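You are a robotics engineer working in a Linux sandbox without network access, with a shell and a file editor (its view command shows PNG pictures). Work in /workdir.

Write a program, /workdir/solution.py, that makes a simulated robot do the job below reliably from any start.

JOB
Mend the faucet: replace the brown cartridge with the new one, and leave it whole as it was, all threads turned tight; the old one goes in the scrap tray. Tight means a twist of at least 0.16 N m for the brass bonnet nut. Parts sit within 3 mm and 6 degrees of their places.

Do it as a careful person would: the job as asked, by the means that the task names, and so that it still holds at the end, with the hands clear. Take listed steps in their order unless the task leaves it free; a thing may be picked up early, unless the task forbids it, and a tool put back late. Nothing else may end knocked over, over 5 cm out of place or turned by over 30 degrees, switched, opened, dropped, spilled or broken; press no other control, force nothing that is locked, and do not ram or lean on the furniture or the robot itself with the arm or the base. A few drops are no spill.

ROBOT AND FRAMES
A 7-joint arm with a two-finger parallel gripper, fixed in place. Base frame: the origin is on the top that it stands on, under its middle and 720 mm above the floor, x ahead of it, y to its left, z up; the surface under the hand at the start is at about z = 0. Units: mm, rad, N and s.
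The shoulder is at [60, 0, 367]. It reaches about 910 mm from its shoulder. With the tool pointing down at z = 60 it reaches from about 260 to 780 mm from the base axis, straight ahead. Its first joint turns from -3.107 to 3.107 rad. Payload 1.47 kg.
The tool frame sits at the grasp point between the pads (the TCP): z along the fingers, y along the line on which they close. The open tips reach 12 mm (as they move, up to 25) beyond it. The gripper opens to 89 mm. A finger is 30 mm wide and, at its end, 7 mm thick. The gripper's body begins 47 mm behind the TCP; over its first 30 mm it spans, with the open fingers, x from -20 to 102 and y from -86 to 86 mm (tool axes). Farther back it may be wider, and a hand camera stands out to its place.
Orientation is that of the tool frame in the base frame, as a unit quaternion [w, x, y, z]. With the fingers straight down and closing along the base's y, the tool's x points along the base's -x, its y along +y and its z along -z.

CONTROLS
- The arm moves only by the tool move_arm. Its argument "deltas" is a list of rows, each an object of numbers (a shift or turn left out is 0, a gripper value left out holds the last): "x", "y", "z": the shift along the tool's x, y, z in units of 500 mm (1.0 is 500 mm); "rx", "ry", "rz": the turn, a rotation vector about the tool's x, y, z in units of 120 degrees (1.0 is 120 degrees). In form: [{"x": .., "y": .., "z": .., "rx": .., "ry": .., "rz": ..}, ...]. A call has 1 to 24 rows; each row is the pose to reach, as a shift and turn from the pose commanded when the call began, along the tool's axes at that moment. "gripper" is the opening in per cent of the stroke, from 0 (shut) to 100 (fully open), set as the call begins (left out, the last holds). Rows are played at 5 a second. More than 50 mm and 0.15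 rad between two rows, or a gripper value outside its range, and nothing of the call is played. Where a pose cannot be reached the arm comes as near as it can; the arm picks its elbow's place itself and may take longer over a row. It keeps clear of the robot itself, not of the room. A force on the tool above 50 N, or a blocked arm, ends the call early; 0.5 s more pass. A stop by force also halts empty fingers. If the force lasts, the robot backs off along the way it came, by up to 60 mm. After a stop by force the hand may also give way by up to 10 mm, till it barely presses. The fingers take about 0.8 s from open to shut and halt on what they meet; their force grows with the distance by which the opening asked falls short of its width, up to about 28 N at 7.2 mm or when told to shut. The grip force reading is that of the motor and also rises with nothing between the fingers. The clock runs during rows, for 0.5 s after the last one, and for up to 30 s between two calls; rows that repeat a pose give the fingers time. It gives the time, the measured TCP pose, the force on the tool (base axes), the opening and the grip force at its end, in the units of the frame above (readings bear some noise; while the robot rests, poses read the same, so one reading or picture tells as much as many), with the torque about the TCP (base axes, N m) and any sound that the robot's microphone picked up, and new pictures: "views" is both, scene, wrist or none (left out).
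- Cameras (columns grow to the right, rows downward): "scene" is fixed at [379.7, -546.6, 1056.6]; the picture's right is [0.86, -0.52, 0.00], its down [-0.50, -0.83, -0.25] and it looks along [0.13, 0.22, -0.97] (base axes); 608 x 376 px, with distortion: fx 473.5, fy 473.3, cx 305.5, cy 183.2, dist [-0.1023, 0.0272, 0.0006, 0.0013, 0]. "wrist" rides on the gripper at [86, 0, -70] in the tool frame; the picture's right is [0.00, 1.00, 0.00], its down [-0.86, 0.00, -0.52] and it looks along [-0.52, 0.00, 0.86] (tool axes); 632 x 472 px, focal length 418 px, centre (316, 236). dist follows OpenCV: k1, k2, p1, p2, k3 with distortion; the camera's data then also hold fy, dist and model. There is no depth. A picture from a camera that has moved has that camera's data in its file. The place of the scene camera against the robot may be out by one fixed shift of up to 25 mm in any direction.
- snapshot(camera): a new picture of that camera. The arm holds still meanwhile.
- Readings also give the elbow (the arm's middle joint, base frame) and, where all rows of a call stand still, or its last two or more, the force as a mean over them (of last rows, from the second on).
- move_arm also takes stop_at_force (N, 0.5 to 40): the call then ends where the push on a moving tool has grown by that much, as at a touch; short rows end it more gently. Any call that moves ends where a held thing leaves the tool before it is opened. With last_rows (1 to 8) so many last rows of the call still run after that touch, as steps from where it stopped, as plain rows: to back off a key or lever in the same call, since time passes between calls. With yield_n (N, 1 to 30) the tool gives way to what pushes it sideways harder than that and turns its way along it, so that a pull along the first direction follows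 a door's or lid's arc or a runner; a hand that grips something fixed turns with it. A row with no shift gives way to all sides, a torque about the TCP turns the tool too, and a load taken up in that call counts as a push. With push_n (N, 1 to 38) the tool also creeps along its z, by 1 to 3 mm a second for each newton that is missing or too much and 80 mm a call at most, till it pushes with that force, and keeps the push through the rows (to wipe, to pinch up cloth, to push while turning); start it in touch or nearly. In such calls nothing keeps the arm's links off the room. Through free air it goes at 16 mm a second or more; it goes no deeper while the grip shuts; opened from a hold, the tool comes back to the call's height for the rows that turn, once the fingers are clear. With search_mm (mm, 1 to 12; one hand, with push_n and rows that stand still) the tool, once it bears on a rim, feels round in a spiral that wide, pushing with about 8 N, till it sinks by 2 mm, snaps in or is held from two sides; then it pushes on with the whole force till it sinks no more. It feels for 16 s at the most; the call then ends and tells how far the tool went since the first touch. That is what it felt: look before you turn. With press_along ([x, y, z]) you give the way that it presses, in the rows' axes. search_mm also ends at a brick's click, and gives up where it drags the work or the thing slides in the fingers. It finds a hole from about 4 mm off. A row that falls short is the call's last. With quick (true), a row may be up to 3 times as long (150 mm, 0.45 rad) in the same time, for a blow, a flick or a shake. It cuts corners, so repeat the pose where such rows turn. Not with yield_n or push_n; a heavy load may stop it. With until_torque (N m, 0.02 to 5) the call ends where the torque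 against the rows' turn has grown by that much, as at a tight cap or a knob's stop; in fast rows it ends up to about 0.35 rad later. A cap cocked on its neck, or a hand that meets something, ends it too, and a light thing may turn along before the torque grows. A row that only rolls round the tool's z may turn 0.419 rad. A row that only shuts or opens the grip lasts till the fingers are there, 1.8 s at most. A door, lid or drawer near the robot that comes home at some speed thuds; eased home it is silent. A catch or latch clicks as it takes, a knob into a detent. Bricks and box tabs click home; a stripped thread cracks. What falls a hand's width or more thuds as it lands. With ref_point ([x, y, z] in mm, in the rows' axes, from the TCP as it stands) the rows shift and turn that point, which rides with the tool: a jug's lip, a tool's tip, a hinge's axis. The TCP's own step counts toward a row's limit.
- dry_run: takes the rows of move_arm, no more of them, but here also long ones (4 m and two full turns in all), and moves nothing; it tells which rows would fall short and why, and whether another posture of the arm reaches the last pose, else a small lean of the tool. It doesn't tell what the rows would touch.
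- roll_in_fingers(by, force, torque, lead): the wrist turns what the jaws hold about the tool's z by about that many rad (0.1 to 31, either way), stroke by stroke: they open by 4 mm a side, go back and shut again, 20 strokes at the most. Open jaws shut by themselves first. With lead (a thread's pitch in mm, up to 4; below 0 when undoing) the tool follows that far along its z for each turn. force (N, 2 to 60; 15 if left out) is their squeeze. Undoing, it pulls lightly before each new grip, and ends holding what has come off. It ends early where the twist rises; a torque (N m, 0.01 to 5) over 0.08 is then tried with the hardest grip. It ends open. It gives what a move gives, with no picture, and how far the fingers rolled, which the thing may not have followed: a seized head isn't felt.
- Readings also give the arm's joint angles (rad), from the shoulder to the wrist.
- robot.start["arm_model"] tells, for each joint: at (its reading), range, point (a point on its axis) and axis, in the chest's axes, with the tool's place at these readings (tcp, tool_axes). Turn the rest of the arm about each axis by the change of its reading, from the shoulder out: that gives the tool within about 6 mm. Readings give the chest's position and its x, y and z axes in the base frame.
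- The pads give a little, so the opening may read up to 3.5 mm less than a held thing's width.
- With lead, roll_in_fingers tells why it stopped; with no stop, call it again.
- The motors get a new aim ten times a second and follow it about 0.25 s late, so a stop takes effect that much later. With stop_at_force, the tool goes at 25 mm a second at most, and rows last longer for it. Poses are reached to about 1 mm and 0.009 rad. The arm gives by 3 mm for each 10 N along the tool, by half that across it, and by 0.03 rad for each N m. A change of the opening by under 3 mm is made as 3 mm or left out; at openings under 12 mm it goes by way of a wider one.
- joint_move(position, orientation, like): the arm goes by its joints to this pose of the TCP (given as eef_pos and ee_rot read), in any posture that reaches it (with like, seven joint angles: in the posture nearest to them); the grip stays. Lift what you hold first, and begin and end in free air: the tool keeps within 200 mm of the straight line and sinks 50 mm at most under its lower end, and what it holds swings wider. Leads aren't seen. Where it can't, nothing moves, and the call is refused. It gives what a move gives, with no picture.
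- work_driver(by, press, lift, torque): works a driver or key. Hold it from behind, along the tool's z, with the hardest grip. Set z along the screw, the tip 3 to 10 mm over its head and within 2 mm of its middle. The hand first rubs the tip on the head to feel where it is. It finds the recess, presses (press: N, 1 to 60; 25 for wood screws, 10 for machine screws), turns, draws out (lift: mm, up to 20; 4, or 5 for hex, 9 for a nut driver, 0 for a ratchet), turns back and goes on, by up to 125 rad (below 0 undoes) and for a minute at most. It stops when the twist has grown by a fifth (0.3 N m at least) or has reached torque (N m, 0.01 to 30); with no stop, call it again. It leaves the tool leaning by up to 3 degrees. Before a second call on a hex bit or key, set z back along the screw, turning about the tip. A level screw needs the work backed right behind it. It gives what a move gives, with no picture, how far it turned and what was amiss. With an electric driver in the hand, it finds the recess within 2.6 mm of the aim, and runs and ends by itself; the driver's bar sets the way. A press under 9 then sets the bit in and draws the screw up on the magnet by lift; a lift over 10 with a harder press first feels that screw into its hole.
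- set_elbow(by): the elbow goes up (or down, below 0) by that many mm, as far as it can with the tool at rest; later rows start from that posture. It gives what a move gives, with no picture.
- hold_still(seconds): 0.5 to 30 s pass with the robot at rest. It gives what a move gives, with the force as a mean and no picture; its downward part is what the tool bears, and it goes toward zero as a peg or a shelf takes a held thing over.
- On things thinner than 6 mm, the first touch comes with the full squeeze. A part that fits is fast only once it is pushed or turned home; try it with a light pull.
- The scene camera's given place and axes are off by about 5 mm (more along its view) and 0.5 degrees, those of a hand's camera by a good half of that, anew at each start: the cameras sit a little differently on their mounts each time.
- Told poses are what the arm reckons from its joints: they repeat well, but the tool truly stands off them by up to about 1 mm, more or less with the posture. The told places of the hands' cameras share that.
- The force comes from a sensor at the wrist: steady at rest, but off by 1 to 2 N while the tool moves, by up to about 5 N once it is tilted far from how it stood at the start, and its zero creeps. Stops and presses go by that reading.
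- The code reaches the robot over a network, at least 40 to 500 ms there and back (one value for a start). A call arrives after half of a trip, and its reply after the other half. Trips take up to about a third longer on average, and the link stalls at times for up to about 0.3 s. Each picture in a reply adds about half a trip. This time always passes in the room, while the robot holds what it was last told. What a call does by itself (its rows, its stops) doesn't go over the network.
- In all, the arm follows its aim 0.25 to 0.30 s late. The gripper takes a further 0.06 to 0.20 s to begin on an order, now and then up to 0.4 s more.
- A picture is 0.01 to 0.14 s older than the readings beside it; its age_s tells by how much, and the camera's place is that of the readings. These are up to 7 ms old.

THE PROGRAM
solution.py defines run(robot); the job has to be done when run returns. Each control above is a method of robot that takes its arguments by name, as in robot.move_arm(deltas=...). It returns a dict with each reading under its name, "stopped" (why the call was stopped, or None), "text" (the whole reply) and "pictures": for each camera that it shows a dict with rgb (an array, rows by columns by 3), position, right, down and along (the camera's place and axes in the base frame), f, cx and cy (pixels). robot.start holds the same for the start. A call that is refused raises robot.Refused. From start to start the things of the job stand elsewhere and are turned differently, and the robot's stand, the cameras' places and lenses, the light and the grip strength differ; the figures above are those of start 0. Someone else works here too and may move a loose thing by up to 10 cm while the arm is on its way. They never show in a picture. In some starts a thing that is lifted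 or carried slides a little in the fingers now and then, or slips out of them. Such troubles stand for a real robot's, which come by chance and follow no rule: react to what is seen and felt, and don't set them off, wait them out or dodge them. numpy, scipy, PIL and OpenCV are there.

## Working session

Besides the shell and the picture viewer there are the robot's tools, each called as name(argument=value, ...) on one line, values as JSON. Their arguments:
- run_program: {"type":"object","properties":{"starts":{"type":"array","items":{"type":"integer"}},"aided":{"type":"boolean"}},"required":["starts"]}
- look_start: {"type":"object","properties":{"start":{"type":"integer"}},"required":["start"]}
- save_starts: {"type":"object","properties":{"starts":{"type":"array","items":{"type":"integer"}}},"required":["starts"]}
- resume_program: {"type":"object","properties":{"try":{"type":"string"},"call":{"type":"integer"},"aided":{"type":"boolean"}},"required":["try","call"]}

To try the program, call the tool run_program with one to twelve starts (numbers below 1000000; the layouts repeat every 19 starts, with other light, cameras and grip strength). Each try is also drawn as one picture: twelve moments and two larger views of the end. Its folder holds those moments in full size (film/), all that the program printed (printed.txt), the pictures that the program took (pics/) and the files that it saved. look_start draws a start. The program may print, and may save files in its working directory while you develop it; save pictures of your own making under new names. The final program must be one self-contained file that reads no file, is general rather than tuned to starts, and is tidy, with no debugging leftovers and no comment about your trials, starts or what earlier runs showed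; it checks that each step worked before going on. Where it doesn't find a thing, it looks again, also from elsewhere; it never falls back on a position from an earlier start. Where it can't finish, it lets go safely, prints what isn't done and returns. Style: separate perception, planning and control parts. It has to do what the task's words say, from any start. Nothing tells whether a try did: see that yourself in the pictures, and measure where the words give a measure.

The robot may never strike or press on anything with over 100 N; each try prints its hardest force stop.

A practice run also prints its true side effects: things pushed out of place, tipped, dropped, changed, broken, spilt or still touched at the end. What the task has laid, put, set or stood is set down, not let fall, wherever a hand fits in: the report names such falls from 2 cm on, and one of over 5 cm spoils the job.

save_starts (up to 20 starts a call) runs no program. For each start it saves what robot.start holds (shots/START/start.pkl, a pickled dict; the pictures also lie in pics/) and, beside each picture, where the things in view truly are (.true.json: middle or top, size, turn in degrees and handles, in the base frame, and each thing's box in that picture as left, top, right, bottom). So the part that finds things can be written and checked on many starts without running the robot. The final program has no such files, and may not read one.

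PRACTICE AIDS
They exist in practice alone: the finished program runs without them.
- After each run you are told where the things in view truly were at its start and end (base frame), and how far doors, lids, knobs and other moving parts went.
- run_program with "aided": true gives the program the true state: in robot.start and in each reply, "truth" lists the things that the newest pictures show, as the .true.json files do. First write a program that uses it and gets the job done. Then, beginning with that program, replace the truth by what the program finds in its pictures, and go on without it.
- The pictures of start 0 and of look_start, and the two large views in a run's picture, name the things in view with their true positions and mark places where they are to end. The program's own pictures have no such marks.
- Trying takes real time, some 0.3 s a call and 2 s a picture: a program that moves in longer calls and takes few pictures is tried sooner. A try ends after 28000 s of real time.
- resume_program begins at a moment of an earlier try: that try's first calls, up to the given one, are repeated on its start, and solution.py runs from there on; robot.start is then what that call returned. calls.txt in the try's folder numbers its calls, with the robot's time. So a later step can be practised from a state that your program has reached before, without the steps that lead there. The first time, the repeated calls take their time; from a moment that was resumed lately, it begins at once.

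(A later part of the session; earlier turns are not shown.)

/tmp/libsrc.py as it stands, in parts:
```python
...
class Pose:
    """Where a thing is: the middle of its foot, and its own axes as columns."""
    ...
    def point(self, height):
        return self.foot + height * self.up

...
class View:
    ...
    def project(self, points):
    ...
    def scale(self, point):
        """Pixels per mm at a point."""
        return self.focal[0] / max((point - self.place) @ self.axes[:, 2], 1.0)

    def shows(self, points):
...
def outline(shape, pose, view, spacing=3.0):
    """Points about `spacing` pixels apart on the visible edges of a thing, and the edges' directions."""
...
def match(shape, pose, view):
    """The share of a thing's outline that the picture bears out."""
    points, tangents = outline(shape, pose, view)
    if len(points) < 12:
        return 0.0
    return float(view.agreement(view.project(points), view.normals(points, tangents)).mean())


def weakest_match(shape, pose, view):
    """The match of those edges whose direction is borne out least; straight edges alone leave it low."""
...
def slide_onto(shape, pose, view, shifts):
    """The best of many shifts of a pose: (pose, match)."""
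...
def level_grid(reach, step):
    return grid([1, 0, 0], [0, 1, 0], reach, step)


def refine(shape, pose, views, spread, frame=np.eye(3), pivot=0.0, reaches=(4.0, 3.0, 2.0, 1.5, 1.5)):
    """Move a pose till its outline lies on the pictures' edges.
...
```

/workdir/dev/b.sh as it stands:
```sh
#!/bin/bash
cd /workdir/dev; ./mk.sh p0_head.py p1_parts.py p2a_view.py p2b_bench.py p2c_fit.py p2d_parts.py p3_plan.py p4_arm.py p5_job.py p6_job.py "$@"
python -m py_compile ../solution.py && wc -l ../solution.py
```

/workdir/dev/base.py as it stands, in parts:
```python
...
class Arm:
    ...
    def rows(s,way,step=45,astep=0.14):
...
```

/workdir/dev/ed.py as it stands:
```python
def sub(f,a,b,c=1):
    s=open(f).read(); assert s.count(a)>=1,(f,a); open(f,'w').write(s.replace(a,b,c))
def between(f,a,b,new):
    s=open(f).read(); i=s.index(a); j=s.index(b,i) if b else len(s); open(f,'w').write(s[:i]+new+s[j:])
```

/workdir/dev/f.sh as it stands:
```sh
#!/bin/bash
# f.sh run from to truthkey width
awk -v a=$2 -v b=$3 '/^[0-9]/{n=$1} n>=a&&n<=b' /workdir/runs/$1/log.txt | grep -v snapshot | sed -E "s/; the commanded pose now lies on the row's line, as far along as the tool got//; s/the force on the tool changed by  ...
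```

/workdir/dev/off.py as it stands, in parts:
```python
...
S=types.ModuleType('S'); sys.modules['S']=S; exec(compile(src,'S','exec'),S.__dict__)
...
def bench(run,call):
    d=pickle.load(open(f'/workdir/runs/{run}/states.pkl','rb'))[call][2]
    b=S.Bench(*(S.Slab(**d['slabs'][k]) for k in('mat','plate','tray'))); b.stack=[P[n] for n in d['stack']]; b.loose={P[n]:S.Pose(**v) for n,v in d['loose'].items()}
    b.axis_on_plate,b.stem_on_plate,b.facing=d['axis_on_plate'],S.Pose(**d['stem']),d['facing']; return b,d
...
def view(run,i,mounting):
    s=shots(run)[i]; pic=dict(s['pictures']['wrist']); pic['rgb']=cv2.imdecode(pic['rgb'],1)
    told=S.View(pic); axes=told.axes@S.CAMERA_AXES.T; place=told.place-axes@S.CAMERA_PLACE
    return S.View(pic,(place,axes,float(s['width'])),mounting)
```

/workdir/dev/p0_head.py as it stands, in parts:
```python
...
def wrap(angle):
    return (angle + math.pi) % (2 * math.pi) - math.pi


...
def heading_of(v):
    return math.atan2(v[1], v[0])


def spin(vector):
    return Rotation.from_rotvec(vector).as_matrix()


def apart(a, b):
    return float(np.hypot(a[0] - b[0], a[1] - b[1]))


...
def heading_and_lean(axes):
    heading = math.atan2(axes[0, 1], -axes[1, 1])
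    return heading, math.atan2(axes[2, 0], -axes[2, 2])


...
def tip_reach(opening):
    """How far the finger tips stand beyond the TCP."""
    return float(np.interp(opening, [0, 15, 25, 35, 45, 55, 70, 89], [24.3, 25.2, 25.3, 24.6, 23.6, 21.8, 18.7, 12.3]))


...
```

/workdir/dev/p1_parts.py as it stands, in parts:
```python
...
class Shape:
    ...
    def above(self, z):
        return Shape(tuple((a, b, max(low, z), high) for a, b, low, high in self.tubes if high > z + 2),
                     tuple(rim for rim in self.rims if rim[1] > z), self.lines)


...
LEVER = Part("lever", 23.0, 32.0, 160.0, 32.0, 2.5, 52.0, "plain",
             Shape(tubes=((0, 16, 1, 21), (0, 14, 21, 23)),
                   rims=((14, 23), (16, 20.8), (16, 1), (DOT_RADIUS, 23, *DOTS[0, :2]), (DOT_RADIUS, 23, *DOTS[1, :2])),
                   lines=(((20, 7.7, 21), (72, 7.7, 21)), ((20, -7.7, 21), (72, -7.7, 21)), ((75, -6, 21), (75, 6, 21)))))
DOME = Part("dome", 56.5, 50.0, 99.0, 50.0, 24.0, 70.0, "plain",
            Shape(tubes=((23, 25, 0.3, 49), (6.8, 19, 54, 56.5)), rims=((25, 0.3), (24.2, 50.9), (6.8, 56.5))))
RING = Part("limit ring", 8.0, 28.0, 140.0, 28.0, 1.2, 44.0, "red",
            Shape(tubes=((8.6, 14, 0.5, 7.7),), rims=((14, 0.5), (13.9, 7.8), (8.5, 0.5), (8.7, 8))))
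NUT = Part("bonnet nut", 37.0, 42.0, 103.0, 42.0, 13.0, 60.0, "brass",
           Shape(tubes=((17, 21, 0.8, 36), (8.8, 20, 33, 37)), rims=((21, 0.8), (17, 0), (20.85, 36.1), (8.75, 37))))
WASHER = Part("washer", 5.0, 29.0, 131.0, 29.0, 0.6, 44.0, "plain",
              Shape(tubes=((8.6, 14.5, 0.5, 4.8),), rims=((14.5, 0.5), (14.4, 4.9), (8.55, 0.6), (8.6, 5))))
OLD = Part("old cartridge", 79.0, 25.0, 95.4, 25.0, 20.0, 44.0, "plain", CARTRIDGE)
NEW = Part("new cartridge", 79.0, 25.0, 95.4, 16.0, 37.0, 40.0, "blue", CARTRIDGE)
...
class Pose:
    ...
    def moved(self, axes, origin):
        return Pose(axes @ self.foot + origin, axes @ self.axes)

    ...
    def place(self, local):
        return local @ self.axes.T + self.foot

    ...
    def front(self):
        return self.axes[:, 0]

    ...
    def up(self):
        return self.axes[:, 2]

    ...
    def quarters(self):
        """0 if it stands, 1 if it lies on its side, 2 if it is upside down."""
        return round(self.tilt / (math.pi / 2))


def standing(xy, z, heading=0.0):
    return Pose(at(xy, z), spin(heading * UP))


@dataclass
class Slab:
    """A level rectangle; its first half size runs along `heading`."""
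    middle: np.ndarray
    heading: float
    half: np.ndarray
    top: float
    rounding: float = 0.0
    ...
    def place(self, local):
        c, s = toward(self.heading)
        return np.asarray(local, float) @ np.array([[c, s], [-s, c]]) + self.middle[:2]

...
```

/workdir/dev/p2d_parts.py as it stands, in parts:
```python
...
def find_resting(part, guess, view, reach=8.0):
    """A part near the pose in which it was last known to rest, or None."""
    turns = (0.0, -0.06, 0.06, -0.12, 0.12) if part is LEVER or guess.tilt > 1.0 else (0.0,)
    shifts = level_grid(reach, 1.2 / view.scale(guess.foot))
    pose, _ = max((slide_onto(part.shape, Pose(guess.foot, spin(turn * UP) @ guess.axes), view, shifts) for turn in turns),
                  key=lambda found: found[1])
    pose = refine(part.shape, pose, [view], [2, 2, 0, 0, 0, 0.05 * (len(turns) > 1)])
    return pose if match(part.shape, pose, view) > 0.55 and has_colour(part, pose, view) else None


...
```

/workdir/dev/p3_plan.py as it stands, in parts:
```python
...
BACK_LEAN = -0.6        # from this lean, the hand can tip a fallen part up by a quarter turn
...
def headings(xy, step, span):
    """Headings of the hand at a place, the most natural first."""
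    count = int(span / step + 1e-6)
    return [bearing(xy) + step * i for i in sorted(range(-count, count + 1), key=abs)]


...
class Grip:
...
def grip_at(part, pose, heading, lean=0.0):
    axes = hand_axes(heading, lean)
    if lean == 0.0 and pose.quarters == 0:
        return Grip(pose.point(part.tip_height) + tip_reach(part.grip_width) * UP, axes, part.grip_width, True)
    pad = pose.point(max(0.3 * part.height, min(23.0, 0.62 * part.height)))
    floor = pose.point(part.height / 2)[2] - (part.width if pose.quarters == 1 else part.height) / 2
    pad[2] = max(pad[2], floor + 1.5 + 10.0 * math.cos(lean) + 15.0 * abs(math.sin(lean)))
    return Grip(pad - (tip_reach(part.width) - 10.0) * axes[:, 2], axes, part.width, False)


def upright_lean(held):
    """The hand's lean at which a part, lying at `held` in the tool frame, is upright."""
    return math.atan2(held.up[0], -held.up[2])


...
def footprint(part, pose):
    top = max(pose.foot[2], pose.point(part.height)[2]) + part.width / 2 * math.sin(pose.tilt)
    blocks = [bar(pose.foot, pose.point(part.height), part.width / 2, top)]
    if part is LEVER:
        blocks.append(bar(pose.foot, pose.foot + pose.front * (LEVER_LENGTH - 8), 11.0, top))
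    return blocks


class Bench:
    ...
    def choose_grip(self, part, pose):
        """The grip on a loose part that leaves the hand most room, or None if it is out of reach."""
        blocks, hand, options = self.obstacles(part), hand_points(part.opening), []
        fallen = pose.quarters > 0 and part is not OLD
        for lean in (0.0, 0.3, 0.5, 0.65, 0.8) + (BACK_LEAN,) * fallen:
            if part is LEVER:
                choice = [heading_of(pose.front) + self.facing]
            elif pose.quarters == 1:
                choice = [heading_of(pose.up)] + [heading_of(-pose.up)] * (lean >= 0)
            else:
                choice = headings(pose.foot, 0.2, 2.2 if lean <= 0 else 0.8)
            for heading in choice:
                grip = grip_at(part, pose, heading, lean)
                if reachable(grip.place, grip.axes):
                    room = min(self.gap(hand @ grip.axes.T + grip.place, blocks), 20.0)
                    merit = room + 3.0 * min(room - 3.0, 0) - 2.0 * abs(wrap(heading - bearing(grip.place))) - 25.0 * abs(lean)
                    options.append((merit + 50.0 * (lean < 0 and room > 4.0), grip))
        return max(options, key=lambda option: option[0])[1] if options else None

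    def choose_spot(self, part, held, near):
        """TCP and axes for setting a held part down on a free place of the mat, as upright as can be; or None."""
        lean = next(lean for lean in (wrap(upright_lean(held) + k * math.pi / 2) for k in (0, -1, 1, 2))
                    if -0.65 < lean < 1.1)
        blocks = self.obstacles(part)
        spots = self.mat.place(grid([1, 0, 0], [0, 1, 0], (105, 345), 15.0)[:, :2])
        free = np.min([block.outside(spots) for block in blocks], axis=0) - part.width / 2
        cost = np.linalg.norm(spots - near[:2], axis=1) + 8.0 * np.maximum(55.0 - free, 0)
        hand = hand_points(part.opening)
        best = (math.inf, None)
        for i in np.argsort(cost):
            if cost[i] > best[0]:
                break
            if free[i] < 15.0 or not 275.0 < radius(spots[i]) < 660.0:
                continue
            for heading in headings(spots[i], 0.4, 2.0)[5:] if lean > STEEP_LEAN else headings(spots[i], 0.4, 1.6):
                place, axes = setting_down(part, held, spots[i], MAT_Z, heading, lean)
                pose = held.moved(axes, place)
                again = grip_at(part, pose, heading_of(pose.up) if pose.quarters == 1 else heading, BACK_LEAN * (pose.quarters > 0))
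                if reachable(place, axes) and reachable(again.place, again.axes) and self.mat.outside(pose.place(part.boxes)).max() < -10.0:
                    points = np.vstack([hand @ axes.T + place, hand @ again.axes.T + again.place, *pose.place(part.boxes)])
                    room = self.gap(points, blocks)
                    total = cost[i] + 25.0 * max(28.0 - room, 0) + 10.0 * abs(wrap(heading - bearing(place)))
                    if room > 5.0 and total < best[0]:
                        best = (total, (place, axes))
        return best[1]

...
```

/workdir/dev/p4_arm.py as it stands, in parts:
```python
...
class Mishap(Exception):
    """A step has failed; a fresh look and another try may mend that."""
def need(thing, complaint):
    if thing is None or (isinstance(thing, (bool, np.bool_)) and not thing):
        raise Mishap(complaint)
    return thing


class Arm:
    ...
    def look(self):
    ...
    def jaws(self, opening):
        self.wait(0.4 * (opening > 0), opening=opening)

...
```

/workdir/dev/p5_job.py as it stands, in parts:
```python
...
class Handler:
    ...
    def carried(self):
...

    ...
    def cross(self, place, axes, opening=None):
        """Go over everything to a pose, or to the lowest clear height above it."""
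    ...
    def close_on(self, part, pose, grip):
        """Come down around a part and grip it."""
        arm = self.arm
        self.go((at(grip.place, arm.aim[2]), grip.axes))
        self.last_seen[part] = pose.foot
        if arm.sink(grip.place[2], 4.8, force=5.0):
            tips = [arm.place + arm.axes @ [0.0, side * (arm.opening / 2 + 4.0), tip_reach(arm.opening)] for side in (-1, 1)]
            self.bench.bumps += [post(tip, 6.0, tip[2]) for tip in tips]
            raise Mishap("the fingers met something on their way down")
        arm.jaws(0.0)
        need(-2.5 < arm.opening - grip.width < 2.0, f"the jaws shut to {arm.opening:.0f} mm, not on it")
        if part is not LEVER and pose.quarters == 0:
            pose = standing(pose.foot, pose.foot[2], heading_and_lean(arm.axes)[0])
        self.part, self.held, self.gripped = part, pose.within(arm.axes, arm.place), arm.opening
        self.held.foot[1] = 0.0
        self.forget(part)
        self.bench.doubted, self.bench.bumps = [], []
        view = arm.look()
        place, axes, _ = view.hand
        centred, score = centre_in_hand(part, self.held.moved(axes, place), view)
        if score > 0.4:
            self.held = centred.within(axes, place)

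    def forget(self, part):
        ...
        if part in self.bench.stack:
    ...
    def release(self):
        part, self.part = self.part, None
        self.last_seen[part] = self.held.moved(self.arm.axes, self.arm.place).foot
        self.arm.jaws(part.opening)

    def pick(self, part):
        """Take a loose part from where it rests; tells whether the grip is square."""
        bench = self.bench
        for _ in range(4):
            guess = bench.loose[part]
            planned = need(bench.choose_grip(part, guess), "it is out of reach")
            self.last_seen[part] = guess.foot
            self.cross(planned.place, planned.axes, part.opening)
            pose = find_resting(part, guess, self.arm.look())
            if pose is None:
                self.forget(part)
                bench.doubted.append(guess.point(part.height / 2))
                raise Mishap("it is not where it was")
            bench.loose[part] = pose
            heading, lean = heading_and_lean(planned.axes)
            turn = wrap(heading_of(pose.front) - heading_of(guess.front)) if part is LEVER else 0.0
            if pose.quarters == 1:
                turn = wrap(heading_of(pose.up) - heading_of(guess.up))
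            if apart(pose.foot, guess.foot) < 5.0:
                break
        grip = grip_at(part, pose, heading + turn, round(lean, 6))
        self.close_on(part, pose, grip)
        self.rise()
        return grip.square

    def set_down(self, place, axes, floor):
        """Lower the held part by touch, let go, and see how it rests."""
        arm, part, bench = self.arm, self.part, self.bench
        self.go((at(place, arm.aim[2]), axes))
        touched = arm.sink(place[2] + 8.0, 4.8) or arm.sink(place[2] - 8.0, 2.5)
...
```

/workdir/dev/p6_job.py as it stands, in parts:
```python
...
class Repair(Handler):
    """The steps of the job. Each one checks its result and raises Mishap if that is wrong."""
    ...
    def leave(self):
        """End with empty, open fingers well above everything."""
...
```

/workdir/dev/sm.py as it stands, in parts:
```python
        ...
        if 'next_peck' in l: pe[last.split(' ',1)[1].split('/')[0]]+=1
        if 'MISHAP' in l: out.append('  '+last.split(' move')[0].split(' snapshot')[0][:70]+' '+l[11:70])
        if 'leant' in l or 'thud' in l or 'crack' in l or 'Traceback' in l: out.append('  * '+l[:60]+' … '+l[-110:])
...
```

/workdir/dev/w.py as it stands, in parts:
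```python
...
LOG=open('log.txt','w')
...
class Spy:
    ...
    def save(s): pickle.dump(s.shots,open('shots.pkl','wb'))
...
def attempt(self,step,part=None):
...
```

View /tmp/m.png

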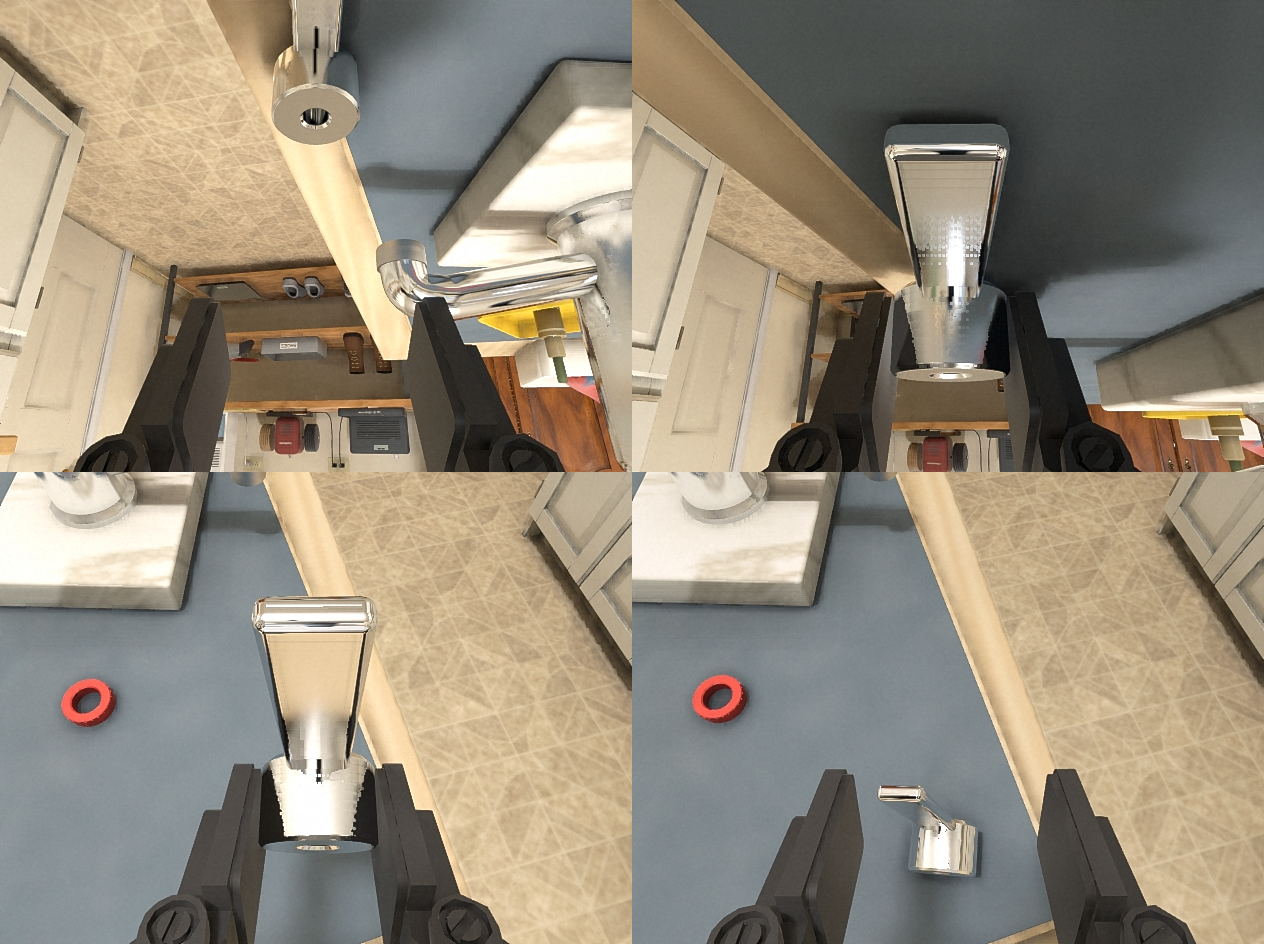

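```bash
cd /workdir/dev && cat > t32.py <<'E'
from off import *
run='026_start16'; b,d=bench(run,0) if 0 else bench('025_start16',174); part=S.LEVER
guess=S.Pose(np.array([-237.29,-362.,28.]),np.column_stack([[0,0,1],np.cross([.512,-.859,0],[0,0,1]),[.512,-.859,0]]))
ims=[]
for i in (10,11,13,14,15,16):
    v=view(run,i,d['mounting'])
    if not v.shows(guess.foot[None])[0]: print(i,'no'); continue
    best=[]
    for roll in np.arange(-.3,.31,.1):
      for turn in (-.12,-.06,0,.06,.12):
        p,s=S.slide_onto(part.shape,S.Pose(guess.foot,S.spin(turn*S.UP)@S.spin(roll*guess.up)@guess.axes),v,S.level_grid(8,1.2/v.scale(guess.foot)))
        best.append((s,roll,turn,p))
    s,roll,turn,p=max(best,key=lambda t:t[0]); p=S.refine(part.shape,p,[v],[2,2,0,.05,.05,.05])
    print(i,round(s,2),roll,turn,p.foot,p.front,p.up,S.match(part.shape,p,v),S.weakest_match(part.shape,p,v))
    im=cv2.resize(v.rgb.astype(np.uint8),None,fx=4,fy=4,interpolation=cv2.INTER_CUBIC)
    for q in v.project(S.outline(part.shape,p,v)[0]): cv2.circle(im,tuple(int(4*x+2) for x in q),1,(255,0,0),-1)
    c=(4*v.project(p.point(11)+20*p.front)).astype(int); im=cv2.copyMakeBorder(im,250,250,250,250,0); ims.append(im[c[1]:c[1]+500,c[0]:c[0]+500])
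cv2.imwrite('/tmp/m.png',np.hstack(ims[:3])[...,::-1])
E
python t32.py
```

```text
10 0.35 5.551115123125783e-17 -0.12 [-236.29 -358.26   28.  ] [-0.    0.01  1.  ] [ 0.43 -0.9   0.01] 0.3492343899896892 0.2595717430843403
11 0.45 -0.19999999999999998 -0.12 [-232.39 -355.82   28.  ] [0.17 0.06 0.98] [ 0.41 -0.91 -0.01] 0.4176931067220762 0.2765333348007472
13 0.31 -0.19999999999999998 0.06 [-239.46 -359.71   28.  ] [0.17 0.12 0.98] [ 0.55 -0.83  0.01] 0.29862708769271484 0.21257950698031272
14 0.34 -0.19999999999999998 -0.12 [-232.81 -356.69   28.  ] [0.18 0.08 0.98] [ 0.41 -0.91 -0.  ] 0.32014689409505265 0.06095040162292568
15 0.35 -0.19999999999999998 -0.06 [-232.91 -356.82   28.  ] [0.18 0.08 0.98] [ 0.44 -0.9  -0.  ] 0.3334709930309463 0.17659508203598956
16 0.42 -0.3 -0.12 [-238.16 -359.02   28.  ] [0.25 0.1  0.96] [ 0.38 -0.92 -0.  ] 0.4400976514291145 -0.16342189725468853
```

View /tmp/m.png

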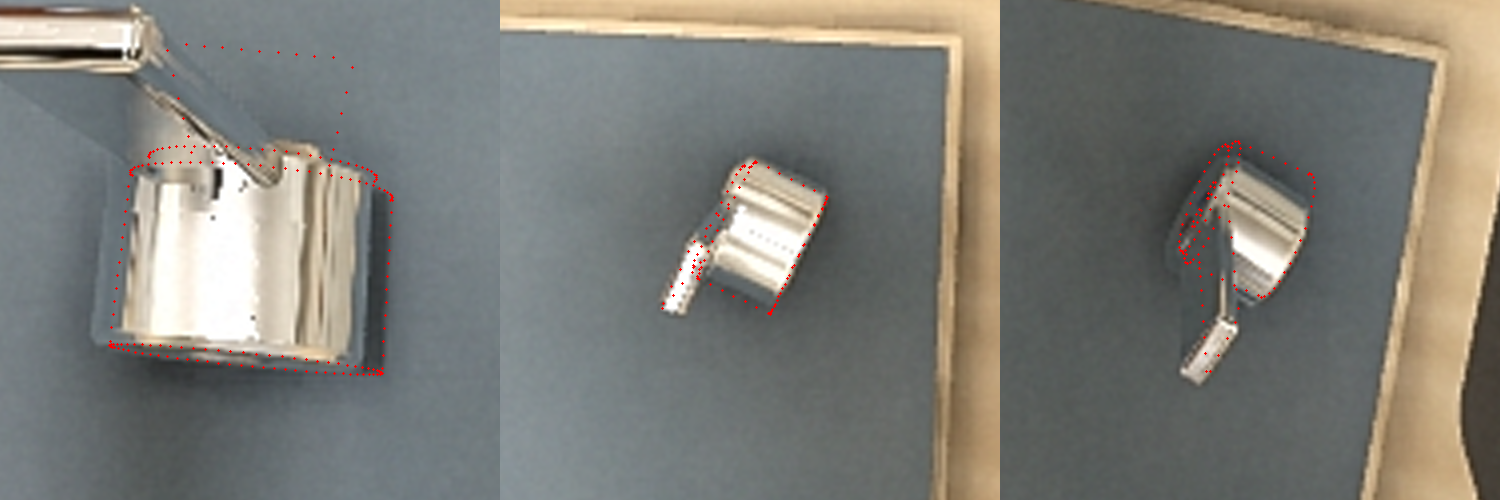

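```bash
cd /workdir/runs && grep -H "held thing left" 01[6-9]_*/log.txt 02[14]_*/log.txt 0{0,1}[0-9]_*/printed.txt 2>/dev/null | grep -v MISHAP | cut -c1-150 | head -20; cd ../dev; n=$(grep "held thing left" ../runs/018_start5/log.txt | grep -v MISHAP | awk '{print $1}'); for k in $n; do ./f.sh 018_start5 $((k-2)) $((k+5)) "t[1-9]|ring|washer|nut" 150 | grep -v "^ >" ; echo; done | head -50
```

```text
018_start5/log.txt:148 new cartridge/install.fit.visit.cross.go move16  t401.8 p[176.5, -528.8, 236.4] F[-0.1, -0.8, -0.3] w0.0 q7 0.628 E625 ['heard:
018_start5/log.txt:198 bonnet nut/install.pick.rise move6  t489.8 p[-121.7, -416.5, 130.0] F[0.5, -0.6, -0.4] w0.0 q7 -0.024 E632 ['stopped in row 5: 
021_start16/log.txt:26 lever/lay_aside.take_off.draw_out.rise move3  t44.1 p[20.0, -488.6, 219.1] F[-0.4, -0.2, -0.4] w0.0 q7 0.942 Z[-0.2, -0.1] M[0.
021_start16/log.txt:150 new cartridge/install.pick.rise move6  t341.7 p[257.4, -522.7, 154.9] F[0.5, 0.6, 0.4] w0.0 q7 0.105 Z[-0.2, -0.0] M[-0.08, 0.
024_start16/log.txt:28 new cartridge/install.lay_aside.park.set_down move18 {'stop_at_force': 3.0} t467.1 p[-68.9, -253.1, 78.7] F[0.5, 0.7, 2.2] w16.
018_start5/printed.txt:new cartridge: stopped in row 8: the held thing left the tool; the commanded pose is now the measured one
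018_start5/printed.txt:bonnet nut: stopped in row 5: the held thing left the tool; the commanded pose is now the measured one
   T washer [173, -585, 15] y11.0 t0 
147 new cartridge/install.pick.rise move6 p[267.7, -569, 166.7] F[-0.2, -0.6, -0.8] w15.7 q7 0.225 E563 
148 new cartridge/install.fit.visit.cross.go move16 p[176.5, -528.8, 236.4] F[-0.1, -0.8, -0.3] w0.0 q7 0.628 E625 ['heard: thud', 'stopped in row 8: 
!!! MISHAP ('stopped in row 8: the held thing left the tool; the commanded pose is now the measured one',)
149 new cartridge/recover move6 p[176.5, -528.8, 236.4] F[-0.1, -0.6, -0.3] w0.0 q7 0.628 E625 
150 new cartridge/recover move3 {'gripper': 45.05} p[176.5, -528.8, 236.4] F[-0.2, -0.6, -0.4] w40.0 q7 0.628 E625 
151 new cartridge/recover.locate.overviews.cross.go move11 p[168.3, -491.6, 337.1] F[0.5, -0.8, -0.2] w40.0 q7 -0.099 E664 
   T washer [173, -585, 15] y11.0 t0 
   T ring [190, -478, 16] y-2.0 t0 
   T nut [-122, -417, 31] y170.0 t0 
153 new cartridge/install.pick.cross.go move8 {'gripper': 45.05} p[210.3, -544.6, 128.4] F[0.2, -1, 0] w40.0 q7 0.161 E579 

196 bonnet nut/install.pick.close_on move1 {'gripper': 0.0} p[-122, -417.5, 49.2] F[0, -0.7, -0.6] w41.6 q7 -0.033 E594 
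   T nut [-122, -417, 31] y170.0 t0 
198 bonnet nut/install.pick.rise move6 p[-121.7, -416.5, 130] F[0.5, -0.6, -0.4] w0.0 q7 -0.024 E632 ['stopped in row 5: the held thing left the tool;
!!! MISHAP ('stopped in row 5: the held thing left the tool; the commanded pose is now the measured one',)
199 bonnet nut/recover move6 p[-121.7, -416.6, 130] F[0, -0.7, -0.5] w0.0 q7 -0.024 E632 
200 bonnet nut/recover move3 {'gripper': 67.57} p[-121.7, -416.6, 130] F[0.1, -0.7, -0.5] w59.9 q7 -0.024 E632 
201 bonnet nut/recover.locate.overviews.cross.go move11 p[-106.8, -381.2, 337.2] F[0.5, -1.2, -0.4] w59.9 q7 0.056 E647 
   T washer [43, -472, 134] y-71.0 t0 
   T ring [190, -478, 16] y-2.0 t0 
   T nut [-121, -415, 31] y168.0 t0 
203 bonnet nut/install.pick.cross.go move8 {'gripper': 67.57} p[-120.1, -415.3, 124.7] F[-0.2, -1, -0.1] w59.9 q7 -0.04 E630 
```

```bash
cd /workdir/dev && python - <<'E'
from ed import *
sub('p1_parts.py','''        return round(self.tilt / (math.pi / 2))
''','''        return round(self.tilt / (math.pi / 2))


def on_end(part, pose):
    """Whether it is the lever, with its arm in the air."""
    return part is LEVER and pose.front[2] > 0.7


def lengthwise(part, pose):
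    """The heading in which a thing lies; None if it is round from above."""
    if part is LEVER and not on_end(part, pose):
        return heading_of(pose.front)
    return heading_of(pose.up) if pose.quarters == 1 else None
''')
sub('p3_plan.py','''    pad = pose.point(max(0.3 * part.height, min(23.0, 0.62 * part.height)))
''','''    by_its_ends = abs(axes[:, 1] @ pose.up) > 0.7
    width = part.height if by_its_ends else part.width
    pad = pose.point(part.height / 2 if by_its_ends else min(23.7, 0.62 * part.height))
''')
sub('p3_plan.py',"    return Grip(pad - (tip_reach(part.width) - 10.0) * axes[:, 2], axes, part.width, False)","    return Grip(pad - (tip_reach(width) - 10.0) * axes[:, 2], axes, width, False)")
sub('p3_plan.py','''    """The hand's lean at which a part, lying at `held` in the tool frame, is upright."""
    return math.atan2(held.up[0], -held.up[2])
''','''    """The hand's lean at which a part, lying at `held` in the tool frame, is upright; or on end, if held by its ends."""
    upward = held.front if abs(held.up[1]) > 0.7 else held.up
    return math.atan2(upward[0], -upward[2])
''')
sub('p3_plan.py','''    top = max(pose.foot[2], pose.point(part.height)[2]) + part.width / 2 * math.sin(pose.tilt)
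    blocks''','''    top = pose.place(part.boxes)[..., 2].max() if on_end(part, pose) else (
        max(pose.foot[2], pose.point(part.height)[2]) + part.width / 2 * math.sin(pose.tilt))
    blocks''')
between('p3_plan.py',"        fallen = pose.quarters > 0 and part is not OLD","            for heading in choice:",
'''        fallen, along = pose.quarters > 0 and part is not OLD, lengthwise(part, pose)
        for lean in (0.0, 0.3, 0.5, 0.65, 0.8) * (not on_end(part, pose)) + (BACK_LEAN,) * fallen:
            if along is None:
                choice = headings(pose.foot, 0.2, 2.2 if lean <= 0 else 0.8)
            elif pose.quarters == 0:
                choice = [along + self.facing]
            else:
                choice = [along] + [along + math.pi] * (lean >= 0)
''')
sub('p3_plan.py',"                again = grip_at(part, pose, heading_of(pose.up) if pose.quarters == 1 else heading, BACK_LEAN * (pose.quarters > 0))\n",
'''                along = lengthwise(part, pose) if pose.quarters else None
                again = grip_at(part, pose, heading if along is None else along, BACK_LEAN * (pose.quarters > 0))
''')
sub('p5_job.py',"        self.held.foot[1] = 0.0\n","        self.held.foot[1] -= self.held.point(part.height / 2)[1]\n")
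between('p5_job.py',"            pose = find_resting(part, guess, self.arm.look())\n            if pose is None:","        grip = grip_at(part, pose, heading + turn",
'''            heading, lean = heading_and_lean(planned.axes)
            self.forget(part)
            if on_end(part, guess):         # it then mirrors the mat, and only the jaws can tell that it is there
                pose = guess
                break
            pose = find_resting(part, guess, self.arm.look())
            if pose is None:
                bench.doubted.append(guess.point(part.height / 2))
                raise Mishap("it is not where it was")
            bench.loose[part] = pose
            if lengthwise(part, pose) is not None:
                heading += wrap(lengthwise(part, pose) - lengthwise(part, guess))
            if apart(pose.foot, guess.foot) < 5.0:
                break
''')
sub('p5_job.py',"grip_at(part, pose, heading + turn, round(lean, 6))","grip_at(part, pose, heading, round(lean, 6))")
sub('p5_job.py','''        self.last_seen[part] = self.held.moved(self.arm.axes, self.arm.place).foot
        self.arm.jaws(part.opening)
''','''        self.last_seen[part] = self.carried.foot
        self.arm.jaws(self.gripped + 8.0 if on_end(part, self.carried) else part.opening)
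''')
sub('p5_job.py','''        self.forget(part)
        bench.loose[part] = need(find_resting(part, guess, arm.look()), "it did not stay as it was put")
''','''        if not on_end(part, guess):
            self.forget(part)
            bench.loose[part] = need(find_resting(part, guess, arm.look()), "it did not stay as it was put")
''')
sub('p2d_parts.py',"turns = (0.0, -0.06, 0.06, -0.12, 0.12) if part is LEVER or guess.tilt > 1.0 else (0.0,)","turns = (0.0,) if lengthwise(part, guess) is None else np.arange(-4, 5) * 0.06")
E
cat > st.py <<'E'

import random
def stress(robot,seed,chance,parts=None):
    rng=random.Random(seed); spy=Spy(robot); inner=Spy.__getattr__; box={'armed':False,'n':0}
    def move_arm(**k):
        r=box.get('r'); rows=k['deltas']; real=inner(spy,'move_arm')
        if r and box['armed'] and r.part and 'stop_at_force' not in k and len(rows)>=3 and abs(rows[-1]['x'])+abs(rows[-1]['y'])+abs(rows[-1]['z'])>0.04 and rng.random()<chance:
            i=rng.randrange(1,len(rows)-1); box['armed']=False; box['n']+=1
            real(**{**k,'deltas':rows[:i]})
            m=lambda w:(np.array([w['x'],w['y'],w['z']]),spin(np.array([w['rx'],w['ry'],w['rz']])*math.radians(120)))
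            p0,R0=m(rows[i-1]); more=[]
            for w in rows[i:i+3]:
                p,R=m(w); more.append(dict(zip('x y z rx ry rz'.split(),map(float,[*(R0.T@(p-p0)),*(Rotation.from_matrix(R0.T@R).as_rotvec()/math.radians(120))]))))
            o=real(deltas=more,gripper=min(100,(r.gripped+5)/.888)); o=real(deltas=[{}]*4); o=real(deltas=[{}],gripper=0.0)
            s=inner(spy,'snapshot')(camera='scene'); T={t['name']:t for t in s.get('truth',[])}
            key={'lever':'lever','dome':'dome','limit ring':'ring','bonnet nut':'nut','washer':'washer','old cartridge':'brown','new cartridge':'new c'}[r.part.name]
            t=[(t['centre'],t['tilt']) for n,t in T.items() if key in n]
            LOG.write(f"### SLIP {r.part.name} {spy.tag} at {o['eef_pos']} -> {t}\n")
            return {**o,'stopped':'the held thing left the tool (test)'}
        return real(**k)
    spy.move_arm=move_arm
    r=box['r']=Repair(spy)
    steps=[(r.survey,None),(r.calibrate,None)]+[(r.lay_aside,p) for p in (LEVER,DOME,RING,NUT,WASHER)]+[(r.scrap,OLD)]+[(r.install,p) for p in (NEW,WASHER,NUT,RING,DOME,LEVER)]+[(r.check_tray,OLD)]
    try:
        for step,part in steps:
            box['armed']=parts is None or part in parts
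            try: r.attempt(step,part)
            except Mishap as e:
                print('### FAILED',step.__name__,part and part.name); LOG.write(f'### FAILED {step.__name__} {part and part.name}\n')
                if r.part or part in (None,NEW) or step==r.lay_aside and part in r.bench.stack: break
        r.leave()
    except Exception: print(traceback.format_exc()[-1200:]); LOG.write(traceback.format_exc())
    finally: spy.save(); LOG.flush()
import builtins
def print(*a):
    s=' '.join(map(str,a))
    if s.startswith('###') or 'Traceback' in s or 'File "' in s: builtins.print(s)
def run(robot):
    stress(robot,int(abs(robot.start['pictures']['scene']['position'][0])*100),0.45)
E
python - <<'E'
from ed import *
sub('sm.py',"        if 'MISHAP' in l:","        if l.startswith('###'): out.append(re.sub(r'\\.0\\b','',l)[:170])\n        if 'MISHAP' in l and '(test)' not in l:")
E
./b.sh w.py st.py; python t31.py 2 | tail -1
```

```text
1965 ../solution.py
Counter({('new1', True): 40, ('dom1', True): 8, ('bon1', True): 8, ('dom2', True): 8, ('bon2', True): 8})
```

run_program(starts=[17,18,1,2], aided=true)

```text
start 17: the program ran to its end; ended at 920 s after 408 calls; force stops 0; side effects: none; picture: runs/027_start17/film.png
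truly, at the start (base frame, mm): faucet body middle [-7.0, -500.0, 62.0], turned -30.0 degrees; new cartridge middle [283.0, -765.0, 52.0], turned -20.0 degrees; chrome faucet lever middle [-8.0, -502.0, 169.0], turned -30.0 degrees; chrome dome cover middle [7.0, -476.0, 127.0], turned -30.0 degrees; scrap tray top [156.0, -677.0, 16.0], turned -107.0 degrees; faucet parts board middle [108.0, -518.0, 6.0], turned -45.0 degrees
truly, at the end (base frame, mm): faucet body middle [-7.0, -500.0, 62.0], turned -30.0 degrees; chrome faucet lever middle [-9.0, -503.0, 169.0], turned -29.0 degrees; chrome dome cover middle [7.0, -476.0, 127.0], turned -30.0 degrees; brown cartridge middle [161.0, -674.0, 56.0], turned 10.0 degrees; scrap tray top [156.0, -677.0, 16.0], turned -107.0 degrees; scrap tray middle [156.0, -677.0, 25.0], turned -107.0 degrees; faucet parts board middle [108.0, -518.0, 6.0], turned -45.0 degrees; leaflet middle [300.0, -333.0, 133.0], turned -45.0 degrees

start 18: the program ran to its end; ended at 1634 s after 637 calls; force stops 0; side effects: fa lever on the floor; picture: runs/027_start18/film.png
truly, at the start (base frame, mm): faucet body middle [330.0, 224.0, 62.0], turned 136.0 degrees; new cartridge middle [246.0, 779.0, 52.0], turned -141.0 degrees; chrome faucet lever middle [331.0, 225.0, 169.0], turned 136.0 degrees; chrome dome cover middle [311.0, 204.0, 127.0], turned 136.0 degrees; scrap tray top [315.0, 568.0, 16.0], turned 77.0 degrees; faucet parts board middle [322.0, 461.0, 6.0], turned 91.0 degrees; scrap tray middle [315.0, 568.0, 25.0], turned 77.0 degrees; leaflet middle [35.0, 510.0, 133.0], turned 90.0 degrees
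truly, at the end (base frame, mm): faucet body middle [330.0, 224.0, 62.0], turned 136.0 degrees; new cartridge middle [311.0, 205.0, 135.0], turned -167.0 degrees; chrome dome cover middle [311.0, 204.0, 127.0], turned 158.0 degrees; brown cartridge middle [312.0, 568.0, 56.0], turned 156.0 degrees; scrap tray top [315.0, 568.0, 16.0], turned 77.0 degrees; scrap tray middle [315.0, 568.0, 25.0], turned 77.0 degrees; faucet parts board middle [322.0, 462.0, 6.0], turned 91.0 degrees; leaflet middle [35.0, 510.0, 133.0], turned 90.0 degrees
### FAILED install lever

start 1: the program ran to its end; ended at 1999 s after 839 calls; force stops 1, the hardest at 79 N; side effects: fa washer on the floor; picture: runs/027_start1/film.png
truly, at the start (base frame, mm): faucet body middle [218.0, -298.0, 62.0], turned 12.0 degrees; new cartridge middle [742.0, -166.0, 52.0], turned 132.0 degrees; chrome faucet lever middle [218.0, -300.0, 169.0], turned 12.0 degrees; chrome dome cover middle [212.0, -271.0, 127.0], turned 12.0 degrees; scrap tray top [588.0, -371.0, 16.0], turned 151.0 degrees
truly, at the end (base frame, mm): faucet body middle [218.0, -298.0, 62.0], turned 12.0 degrees; new cartridge middle [212.0, -271.0, 135.0], turned -42.0 degrees; red limit ring middle [212.0, -272.0, 144.0], turned 117.0 degrees; chrome faucet lever middle [438.0, -380.0, 25.0], turned -67.0 degrees; brass bonnet nut middle [212.0, -271.0, 122.0], turned -1.0 degrees; chrome dome cover middle [272.0, -358.0, 37.0], turned 12.0 degrees; brown cartridge middle [590.0, -369.0, 56.0], turned 55.0 degrees; scrap tray top [588.0, -371.0, 16.0], turned 151.0 degrees; scrap tray middle [588.0, -371.0, 25.0], turned 151.0 degrees; faucet parts board middle [468.0, -294.0, 6.0],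 turned 1.0 degrees; leaflet middle [470.0, -18.0, 133.0], turned 0.0 degrees
### FAILED install washer
### FAILED install dome
### FAILED install lever

start 2: the program ran to its end; ended at 1409 s after 808 calls; force stops 0; side effects: none; picture: runs/027_start2/film.png
truly, at the start (base frame, mm): faucet body middle [209.0, -315.0, 62.0], turned -17.0 degrees; new cartridge middle [779.0, -208.0, 52.0], turned -80.0 degrees; chrome faucet lever middle [208.0, -317.0, 169.0], turned -17.0 degrees; chrome dome cover middle [217.0, -288.0, 127.0], turned -17.0 degrees; scrap tray top [432.0, -206.0, 16.0], turned 2.0 degrees; leaflet middle [435.0, -28.0, 133.0], turned 0.0 degrees; white guest towel middle [384.0, 330.0, 176.0], its own corners [[275.0, 318.0, 60.0], [493.0, 320.0, 59.0], [494.0, 343.0, 88.0], [276.0, 340.0, 88.0]], 11% lying open; scrap tray middle [432.0, -206.0, 25.0], turned 2.0 degrees
truly, at the end (base frame, mm): faucet body middle [209.0, -315.0, 62.0], turned -17.0 degrees; new cartridge middle [218.0, -289.0, 135.0], turned 107.0 degrees; white thrust washer middle [218.0, -289.0, 134.0], turned 47.0 degrees; red limit ring middle [312.0, -417.0, 16.0], turned 31.0 degrees; chrome faucet lever middle [374.0, -365.0, 24.0], turned 39.0 degrees; brass bonnet nut middle [461.0, -328.0, 31.0], turned 107.0 degrees; chrome dome cover middle [102.0, -416.0, 40.0], turned -65.0 degrees; brown cartridge middle [431.0, -202.0, 56.0], turned 61.0 degrees; scrap tray top [432.0, -205.0, 16.0], turned 1.0 degrees; faucet parts board middle [448.0, -315.0, 6.0], turned 0.0 degrees; scrap tray middle [432.0, -205.0, 25.0], turned 1.0 degrees; leaflet middle [435.0, -28.0, 133.0], turned 0.0 degrees
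### FAILED install bonnet nut
```

```bash
cd /workdir/dev && python sm.py 027_start17 027_start18 027_start1 027_start2 2>&1 | grep -v "   lever  Pose" | sed -E 's/^### SLIP [a-z ]+ ([a-z ]+\/)/### \1/; s/stopped in row/row/' | awk '{k=$0; sub(/^ +[0-9]+ /,"",k); if(k==p){c++} else {if(c)print "      x" c; c=0; print}; p=k}' | cut -c1-175
```

```text
027_start17 pecks {'lever': 3} stem ['-0.9 -1.1', '-1.1 -1.1', '-0.8 -0.9', '-0.8 -0.6', '-0.9 -0.8']
### dome/lay_aside.take_off.draw_out.rise at [6.1, -476.8, 236.7] -> [([5, -477, 149], 5)]
### ring/lay_aside.take_off.draw_out.rise at [5.9, -474.9, 217.5] -> [([6, -475, 144], 0)]
  * 116 bonnet nut/lay_aside.park.cross.go move2 {'gripper': 52. … [5.2, -319.7, 227.3] F[0.1, 0.4, 0.1] w47.2 q7 -0.286 Z[-0.0, -0.0] M[-0.07, 0.02, -0.01] E634 ['heard: thud
### nut/lay_aside.park.cross.go at [4.5, -319.5, 227.4] -> [([5, -332, 31], 0)]
### washer/lay_aside.take_off.draw_out.rise at [6.1, -475, 214.6] -> [([7, -475, 134], 1)]
### cartridge/install.pick.rise at [280.4, -757.8, 142.3] -> [([283, -763, 52], 0)]
  * 257 washer/install.fit.visit.cross.go move3 {'gripper': 38.0 … -41.2, -386.9, 236.4] F[-0.3, -0.1, -0.5] w33.6 q7 0.705 Z[0.1, 0.0] M[0.0, -0.03, -0.01] E663 ['heard: thud
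### washer/install.fit.visit.cross.go at [-41.1, -385.8, 236.3] -> [([-90, -296, 15], 0)]
### nut/install.pick.rise at [5.3, -331.7, 140.7] -> [([5, -331, 31], 0)]
### ring/install.pick.rise at [154.6, -517.9, 131.4] -> [([155, -516, 16], 0)]
027_start18 pecks {'bonnet nut': 1} stem ['-0.0 0.8', '0.3 0.9', '0.3 0.6', '0.3 0.6', '0.0 0.9']
  * 31 lever/lay_aside.take_off.draw_out.rise move4  t49.3 p[310 … .6, 218.5] F[-0.1, -0.2, 0.2] w37.2 q7 -0.03 Z[0.3, -0.0] M[0.02, -0.01, 0.0] E660 ['heard: thud, thud, thud
### lever/lay_aside.take_off.draw_out.rise at [310.2, 203.6, 218.5] -> [([1144, 113, -707], 90)]
  * 63 dome/lay_aside.park.cross.go move2 {'gripper': 61.94} t11 …  p[218.9, 338.4, 152.6] F[0.0, 0.0, 0.4] w54.7 q7 -0.414 Z[0.1, 0.2] M[0.01, 0.01, -0.01] E658 ['heard: thud
### dome/lay_aside.park.cross.go at [218.9, 338.5, 152.5] -> [([220, 341, 40], 0)]
  * 101 bonnet nut/lay_aside.park.cross.go move3 {'gripper': 52. … [336.8, 362.9, 226.9] F[0.1, -0.1, 0.0] w47.2 q7 -0.579 Z[-0.1, 0.3] M[0.01, 0.02, -0.01] E654 ['heard: thud
### nut/lay_aside.park.cross.go at [336.5, 362.5, 227.2] -> [([345, 379, 33], 90)]
### washer/lay_aside.take_off.draw_out.rise at [311.4, 203.9, 215.5] -> [([310, 204, 134], 0)]
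### cartridge/install.pick.rise at [244.9, 772.2, 123.1] -> [([246, 778, 52], 0)]
  236 washer/install.pick.close_on ('the jaws shut to 0 mm, not on it',)
  240 washer/install.pick ('it is not where it was',)
  * 269 bonnet nut/install.lay_aside.park.cross.go move3 {'gripp … [355.5, 391.3, 140.7] F[-0.2, 0.1, 0.1] w46.8 q7 0.497 Z[-0.2, -0.2] M[-0.01, -0.03, 0.0] E623 ['heard: thud
### nut/install.lay_aside.park.cross.go at [355.2, 391.1, 140.4] -> [([313, 327, 33], 90)]
  345 dome/install.pick ('it is not where it was',)
  378 lever/install.pick ('it is not where it was',)
  415 lever/recover.locate.overviews ('it is not to be seen',)
      x6
  627 lever/recover.locate.overviews ('no try worked',)
### FAILED install lever
027_start1 pecks {'new cartridge': 1, 'bonnet nut': 10, 'limit ring': 6} stem ['0.8 -1.5', '-0.6 0.3', '-0.6 -0.3']
### ring/lay_aside.take_off.draw_out.rise at [212.2, -271.1, 215.5] -> [([212, -271, 144], 0)]
### nut/lay_aside.take_off.draw_out.rise at [211, -271.1, 227.2] -> [([212, -271, 126], 0)]
  * 144 washer/lay_aside.park.cross.go move3 {'gripper': 38.18}  … [128.0, -405.3, 217.2] F[0.0, 0.3, -0.5] w34.0 q7 0.016 Z[0.1, -0.1] M[-0.03, 0.01, 0.01] E661 ['heard: thud
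### washer/lay_aside.park.cross.go at [127.2, -406.2, 216.1] -> [([183, -317, 41], 0)]
### cartridge/install.pick.rise at [741.1, -165.5, 166.5] -> [([687, -158, 25], 90)]
  265 washer/install.pick.close_on ('the fingers met something on their way down',)
  272 washer/install.pick.close_on ('row 1: the force on the tool passed its limit 
  * 284 washer/install.fit.visit.cross.go move3 {'gripper': 37.6 … 211.9, -271.7, 237.8] F[-0.2, 0.0, -0.7] w33.5 q7 0.553 Z[-0.0, 0.3] M[0.01, -0.03, 0.01] E647 ['heard: thud
  * 285 washer/install.fit.visit.cross.go move4  t689.3 p[211.8, … -271.9, 237.8] F[-0.2, 0.2, -0.8] w33.5 q7 0.555 Z[-0.0, 0.2] M[-0.01, -0.02, 0.01] E647 ['heard: thud, thud
### washer/install.fit.visit.cross.go at [211.8, -271.9, 237.7] -> [([-314, -1144, -705], 90)]
  330 washer/install.lay_aside.take_off.close_on ('the jaws shut to 16 mm, not on it',)
      x4
  359 washer/install.lay_aside.take_off.close_on ('no try worked',)
### FAILED install washer
  363 bonnet nut/install.pick.close_on ('the jaws shut to 0 mm, not on it',)
  367 bonnet nut/install.pick ('it is not where it was',)
### nut/install.pick.rise at [452, -251.2, 123.8] -> [([454, -252, 31], 0)]
  * 461 dome/install.fit.visit.cross.go move3 {'gripper': 61.94} … 12.2, -270.8, 236.0] F[-0.4, 0.3, -0.6] w54.8 q7 0.457 Z[0.1, 0.3] M[-0.03, -0.04, -0.01] E653 ['heard: thud
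### dome/install.fit.visit.cross.go at [212.4, -271.3, 236] -> [([272, -358, 37], 90)]
  479 dome/install.pick.close_on ('the fingers met something on their way down',)
      x6
  517 dome/install.pick.close_on ('no try worked',)
### FAILED install dome
### lever/install.pick.rise at [347.8, -205.7, 112.6] -> [([370, -221, 24], 0)]
  551 lever/install.pick.close_on ('the fingers met something on their way down',)
  590 lever/recover.locate.overviews ('it is not to be seen',)
  685 lever/install.pick.close_on ('the fingers met something on their way down',)
  719 lever/install.pick ('it is not where it was',)
  756 lever/recover.locate.overviews ('it is not to be seen',)
      x2
  833 lever/recover.locate.overviews ('no try worked',)
### FAILED install lever
027_start2 pecks {'bonnet nut': 154} stem ['0.2 -0.6', '0.3 -0.9']
### dome/lay_aside.take_off.draw_out.rise at [217.9, -289.1, 237] -> [([217, -289, 129], 0)]
### ring/lay_aside.take_off.draw_out.rise at [217.3, -288.8, 216.1] -> [([218, -288, 144], 0)]
  * 127 bonnet nut/lay_aside.park.cross.go move3 {'gripper': 52. …  p[398.0, -316.3, 227.3] F[0.0, 0.0, -0.1] w47.2 q7 -0.787 Z[0.6, 0.3] M[0.03, 0.0, 0.01] E652 ['heard: thud
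### nut/lay_aside.park.cross.go at [397.7, -316.3, 227] -> [([397, -292, 31], 180)]
  * 144 washer/lay_aside.park.cross.go move3 {'gripper': 37.95}  … 9 p[477.6, -342.4, 131.2] F[0.1, 0.0, 0.0] w33.9 q7 0.063 Z[-0.2, 0.2] M[0.03, 0.0, 0.01] E597 ['heard: thud
### washer/lay_aside.park.cross.go at [477.6, -342.4, 131.4] -> [([479, -346, 15], 0)]
### cartridge/install.pick.rise at [777.1, -203.7, 142.7] -> [([738, -173, 25], 90)]
### washer/install.fit.go at [217.7, -290, 207.6] -> [([218, -289, 134], 0)]
### nut/install.pick.rise at [397.5, -291.9, 141.8] -> [([398, -292, 31], 180)]
  408 bonnet nut/install.fit.thread ('it does not go on',)
      x6
  794 bonnet nut/install.fit.thread ('no try worked',)
### FAILED install bonnet nut
```

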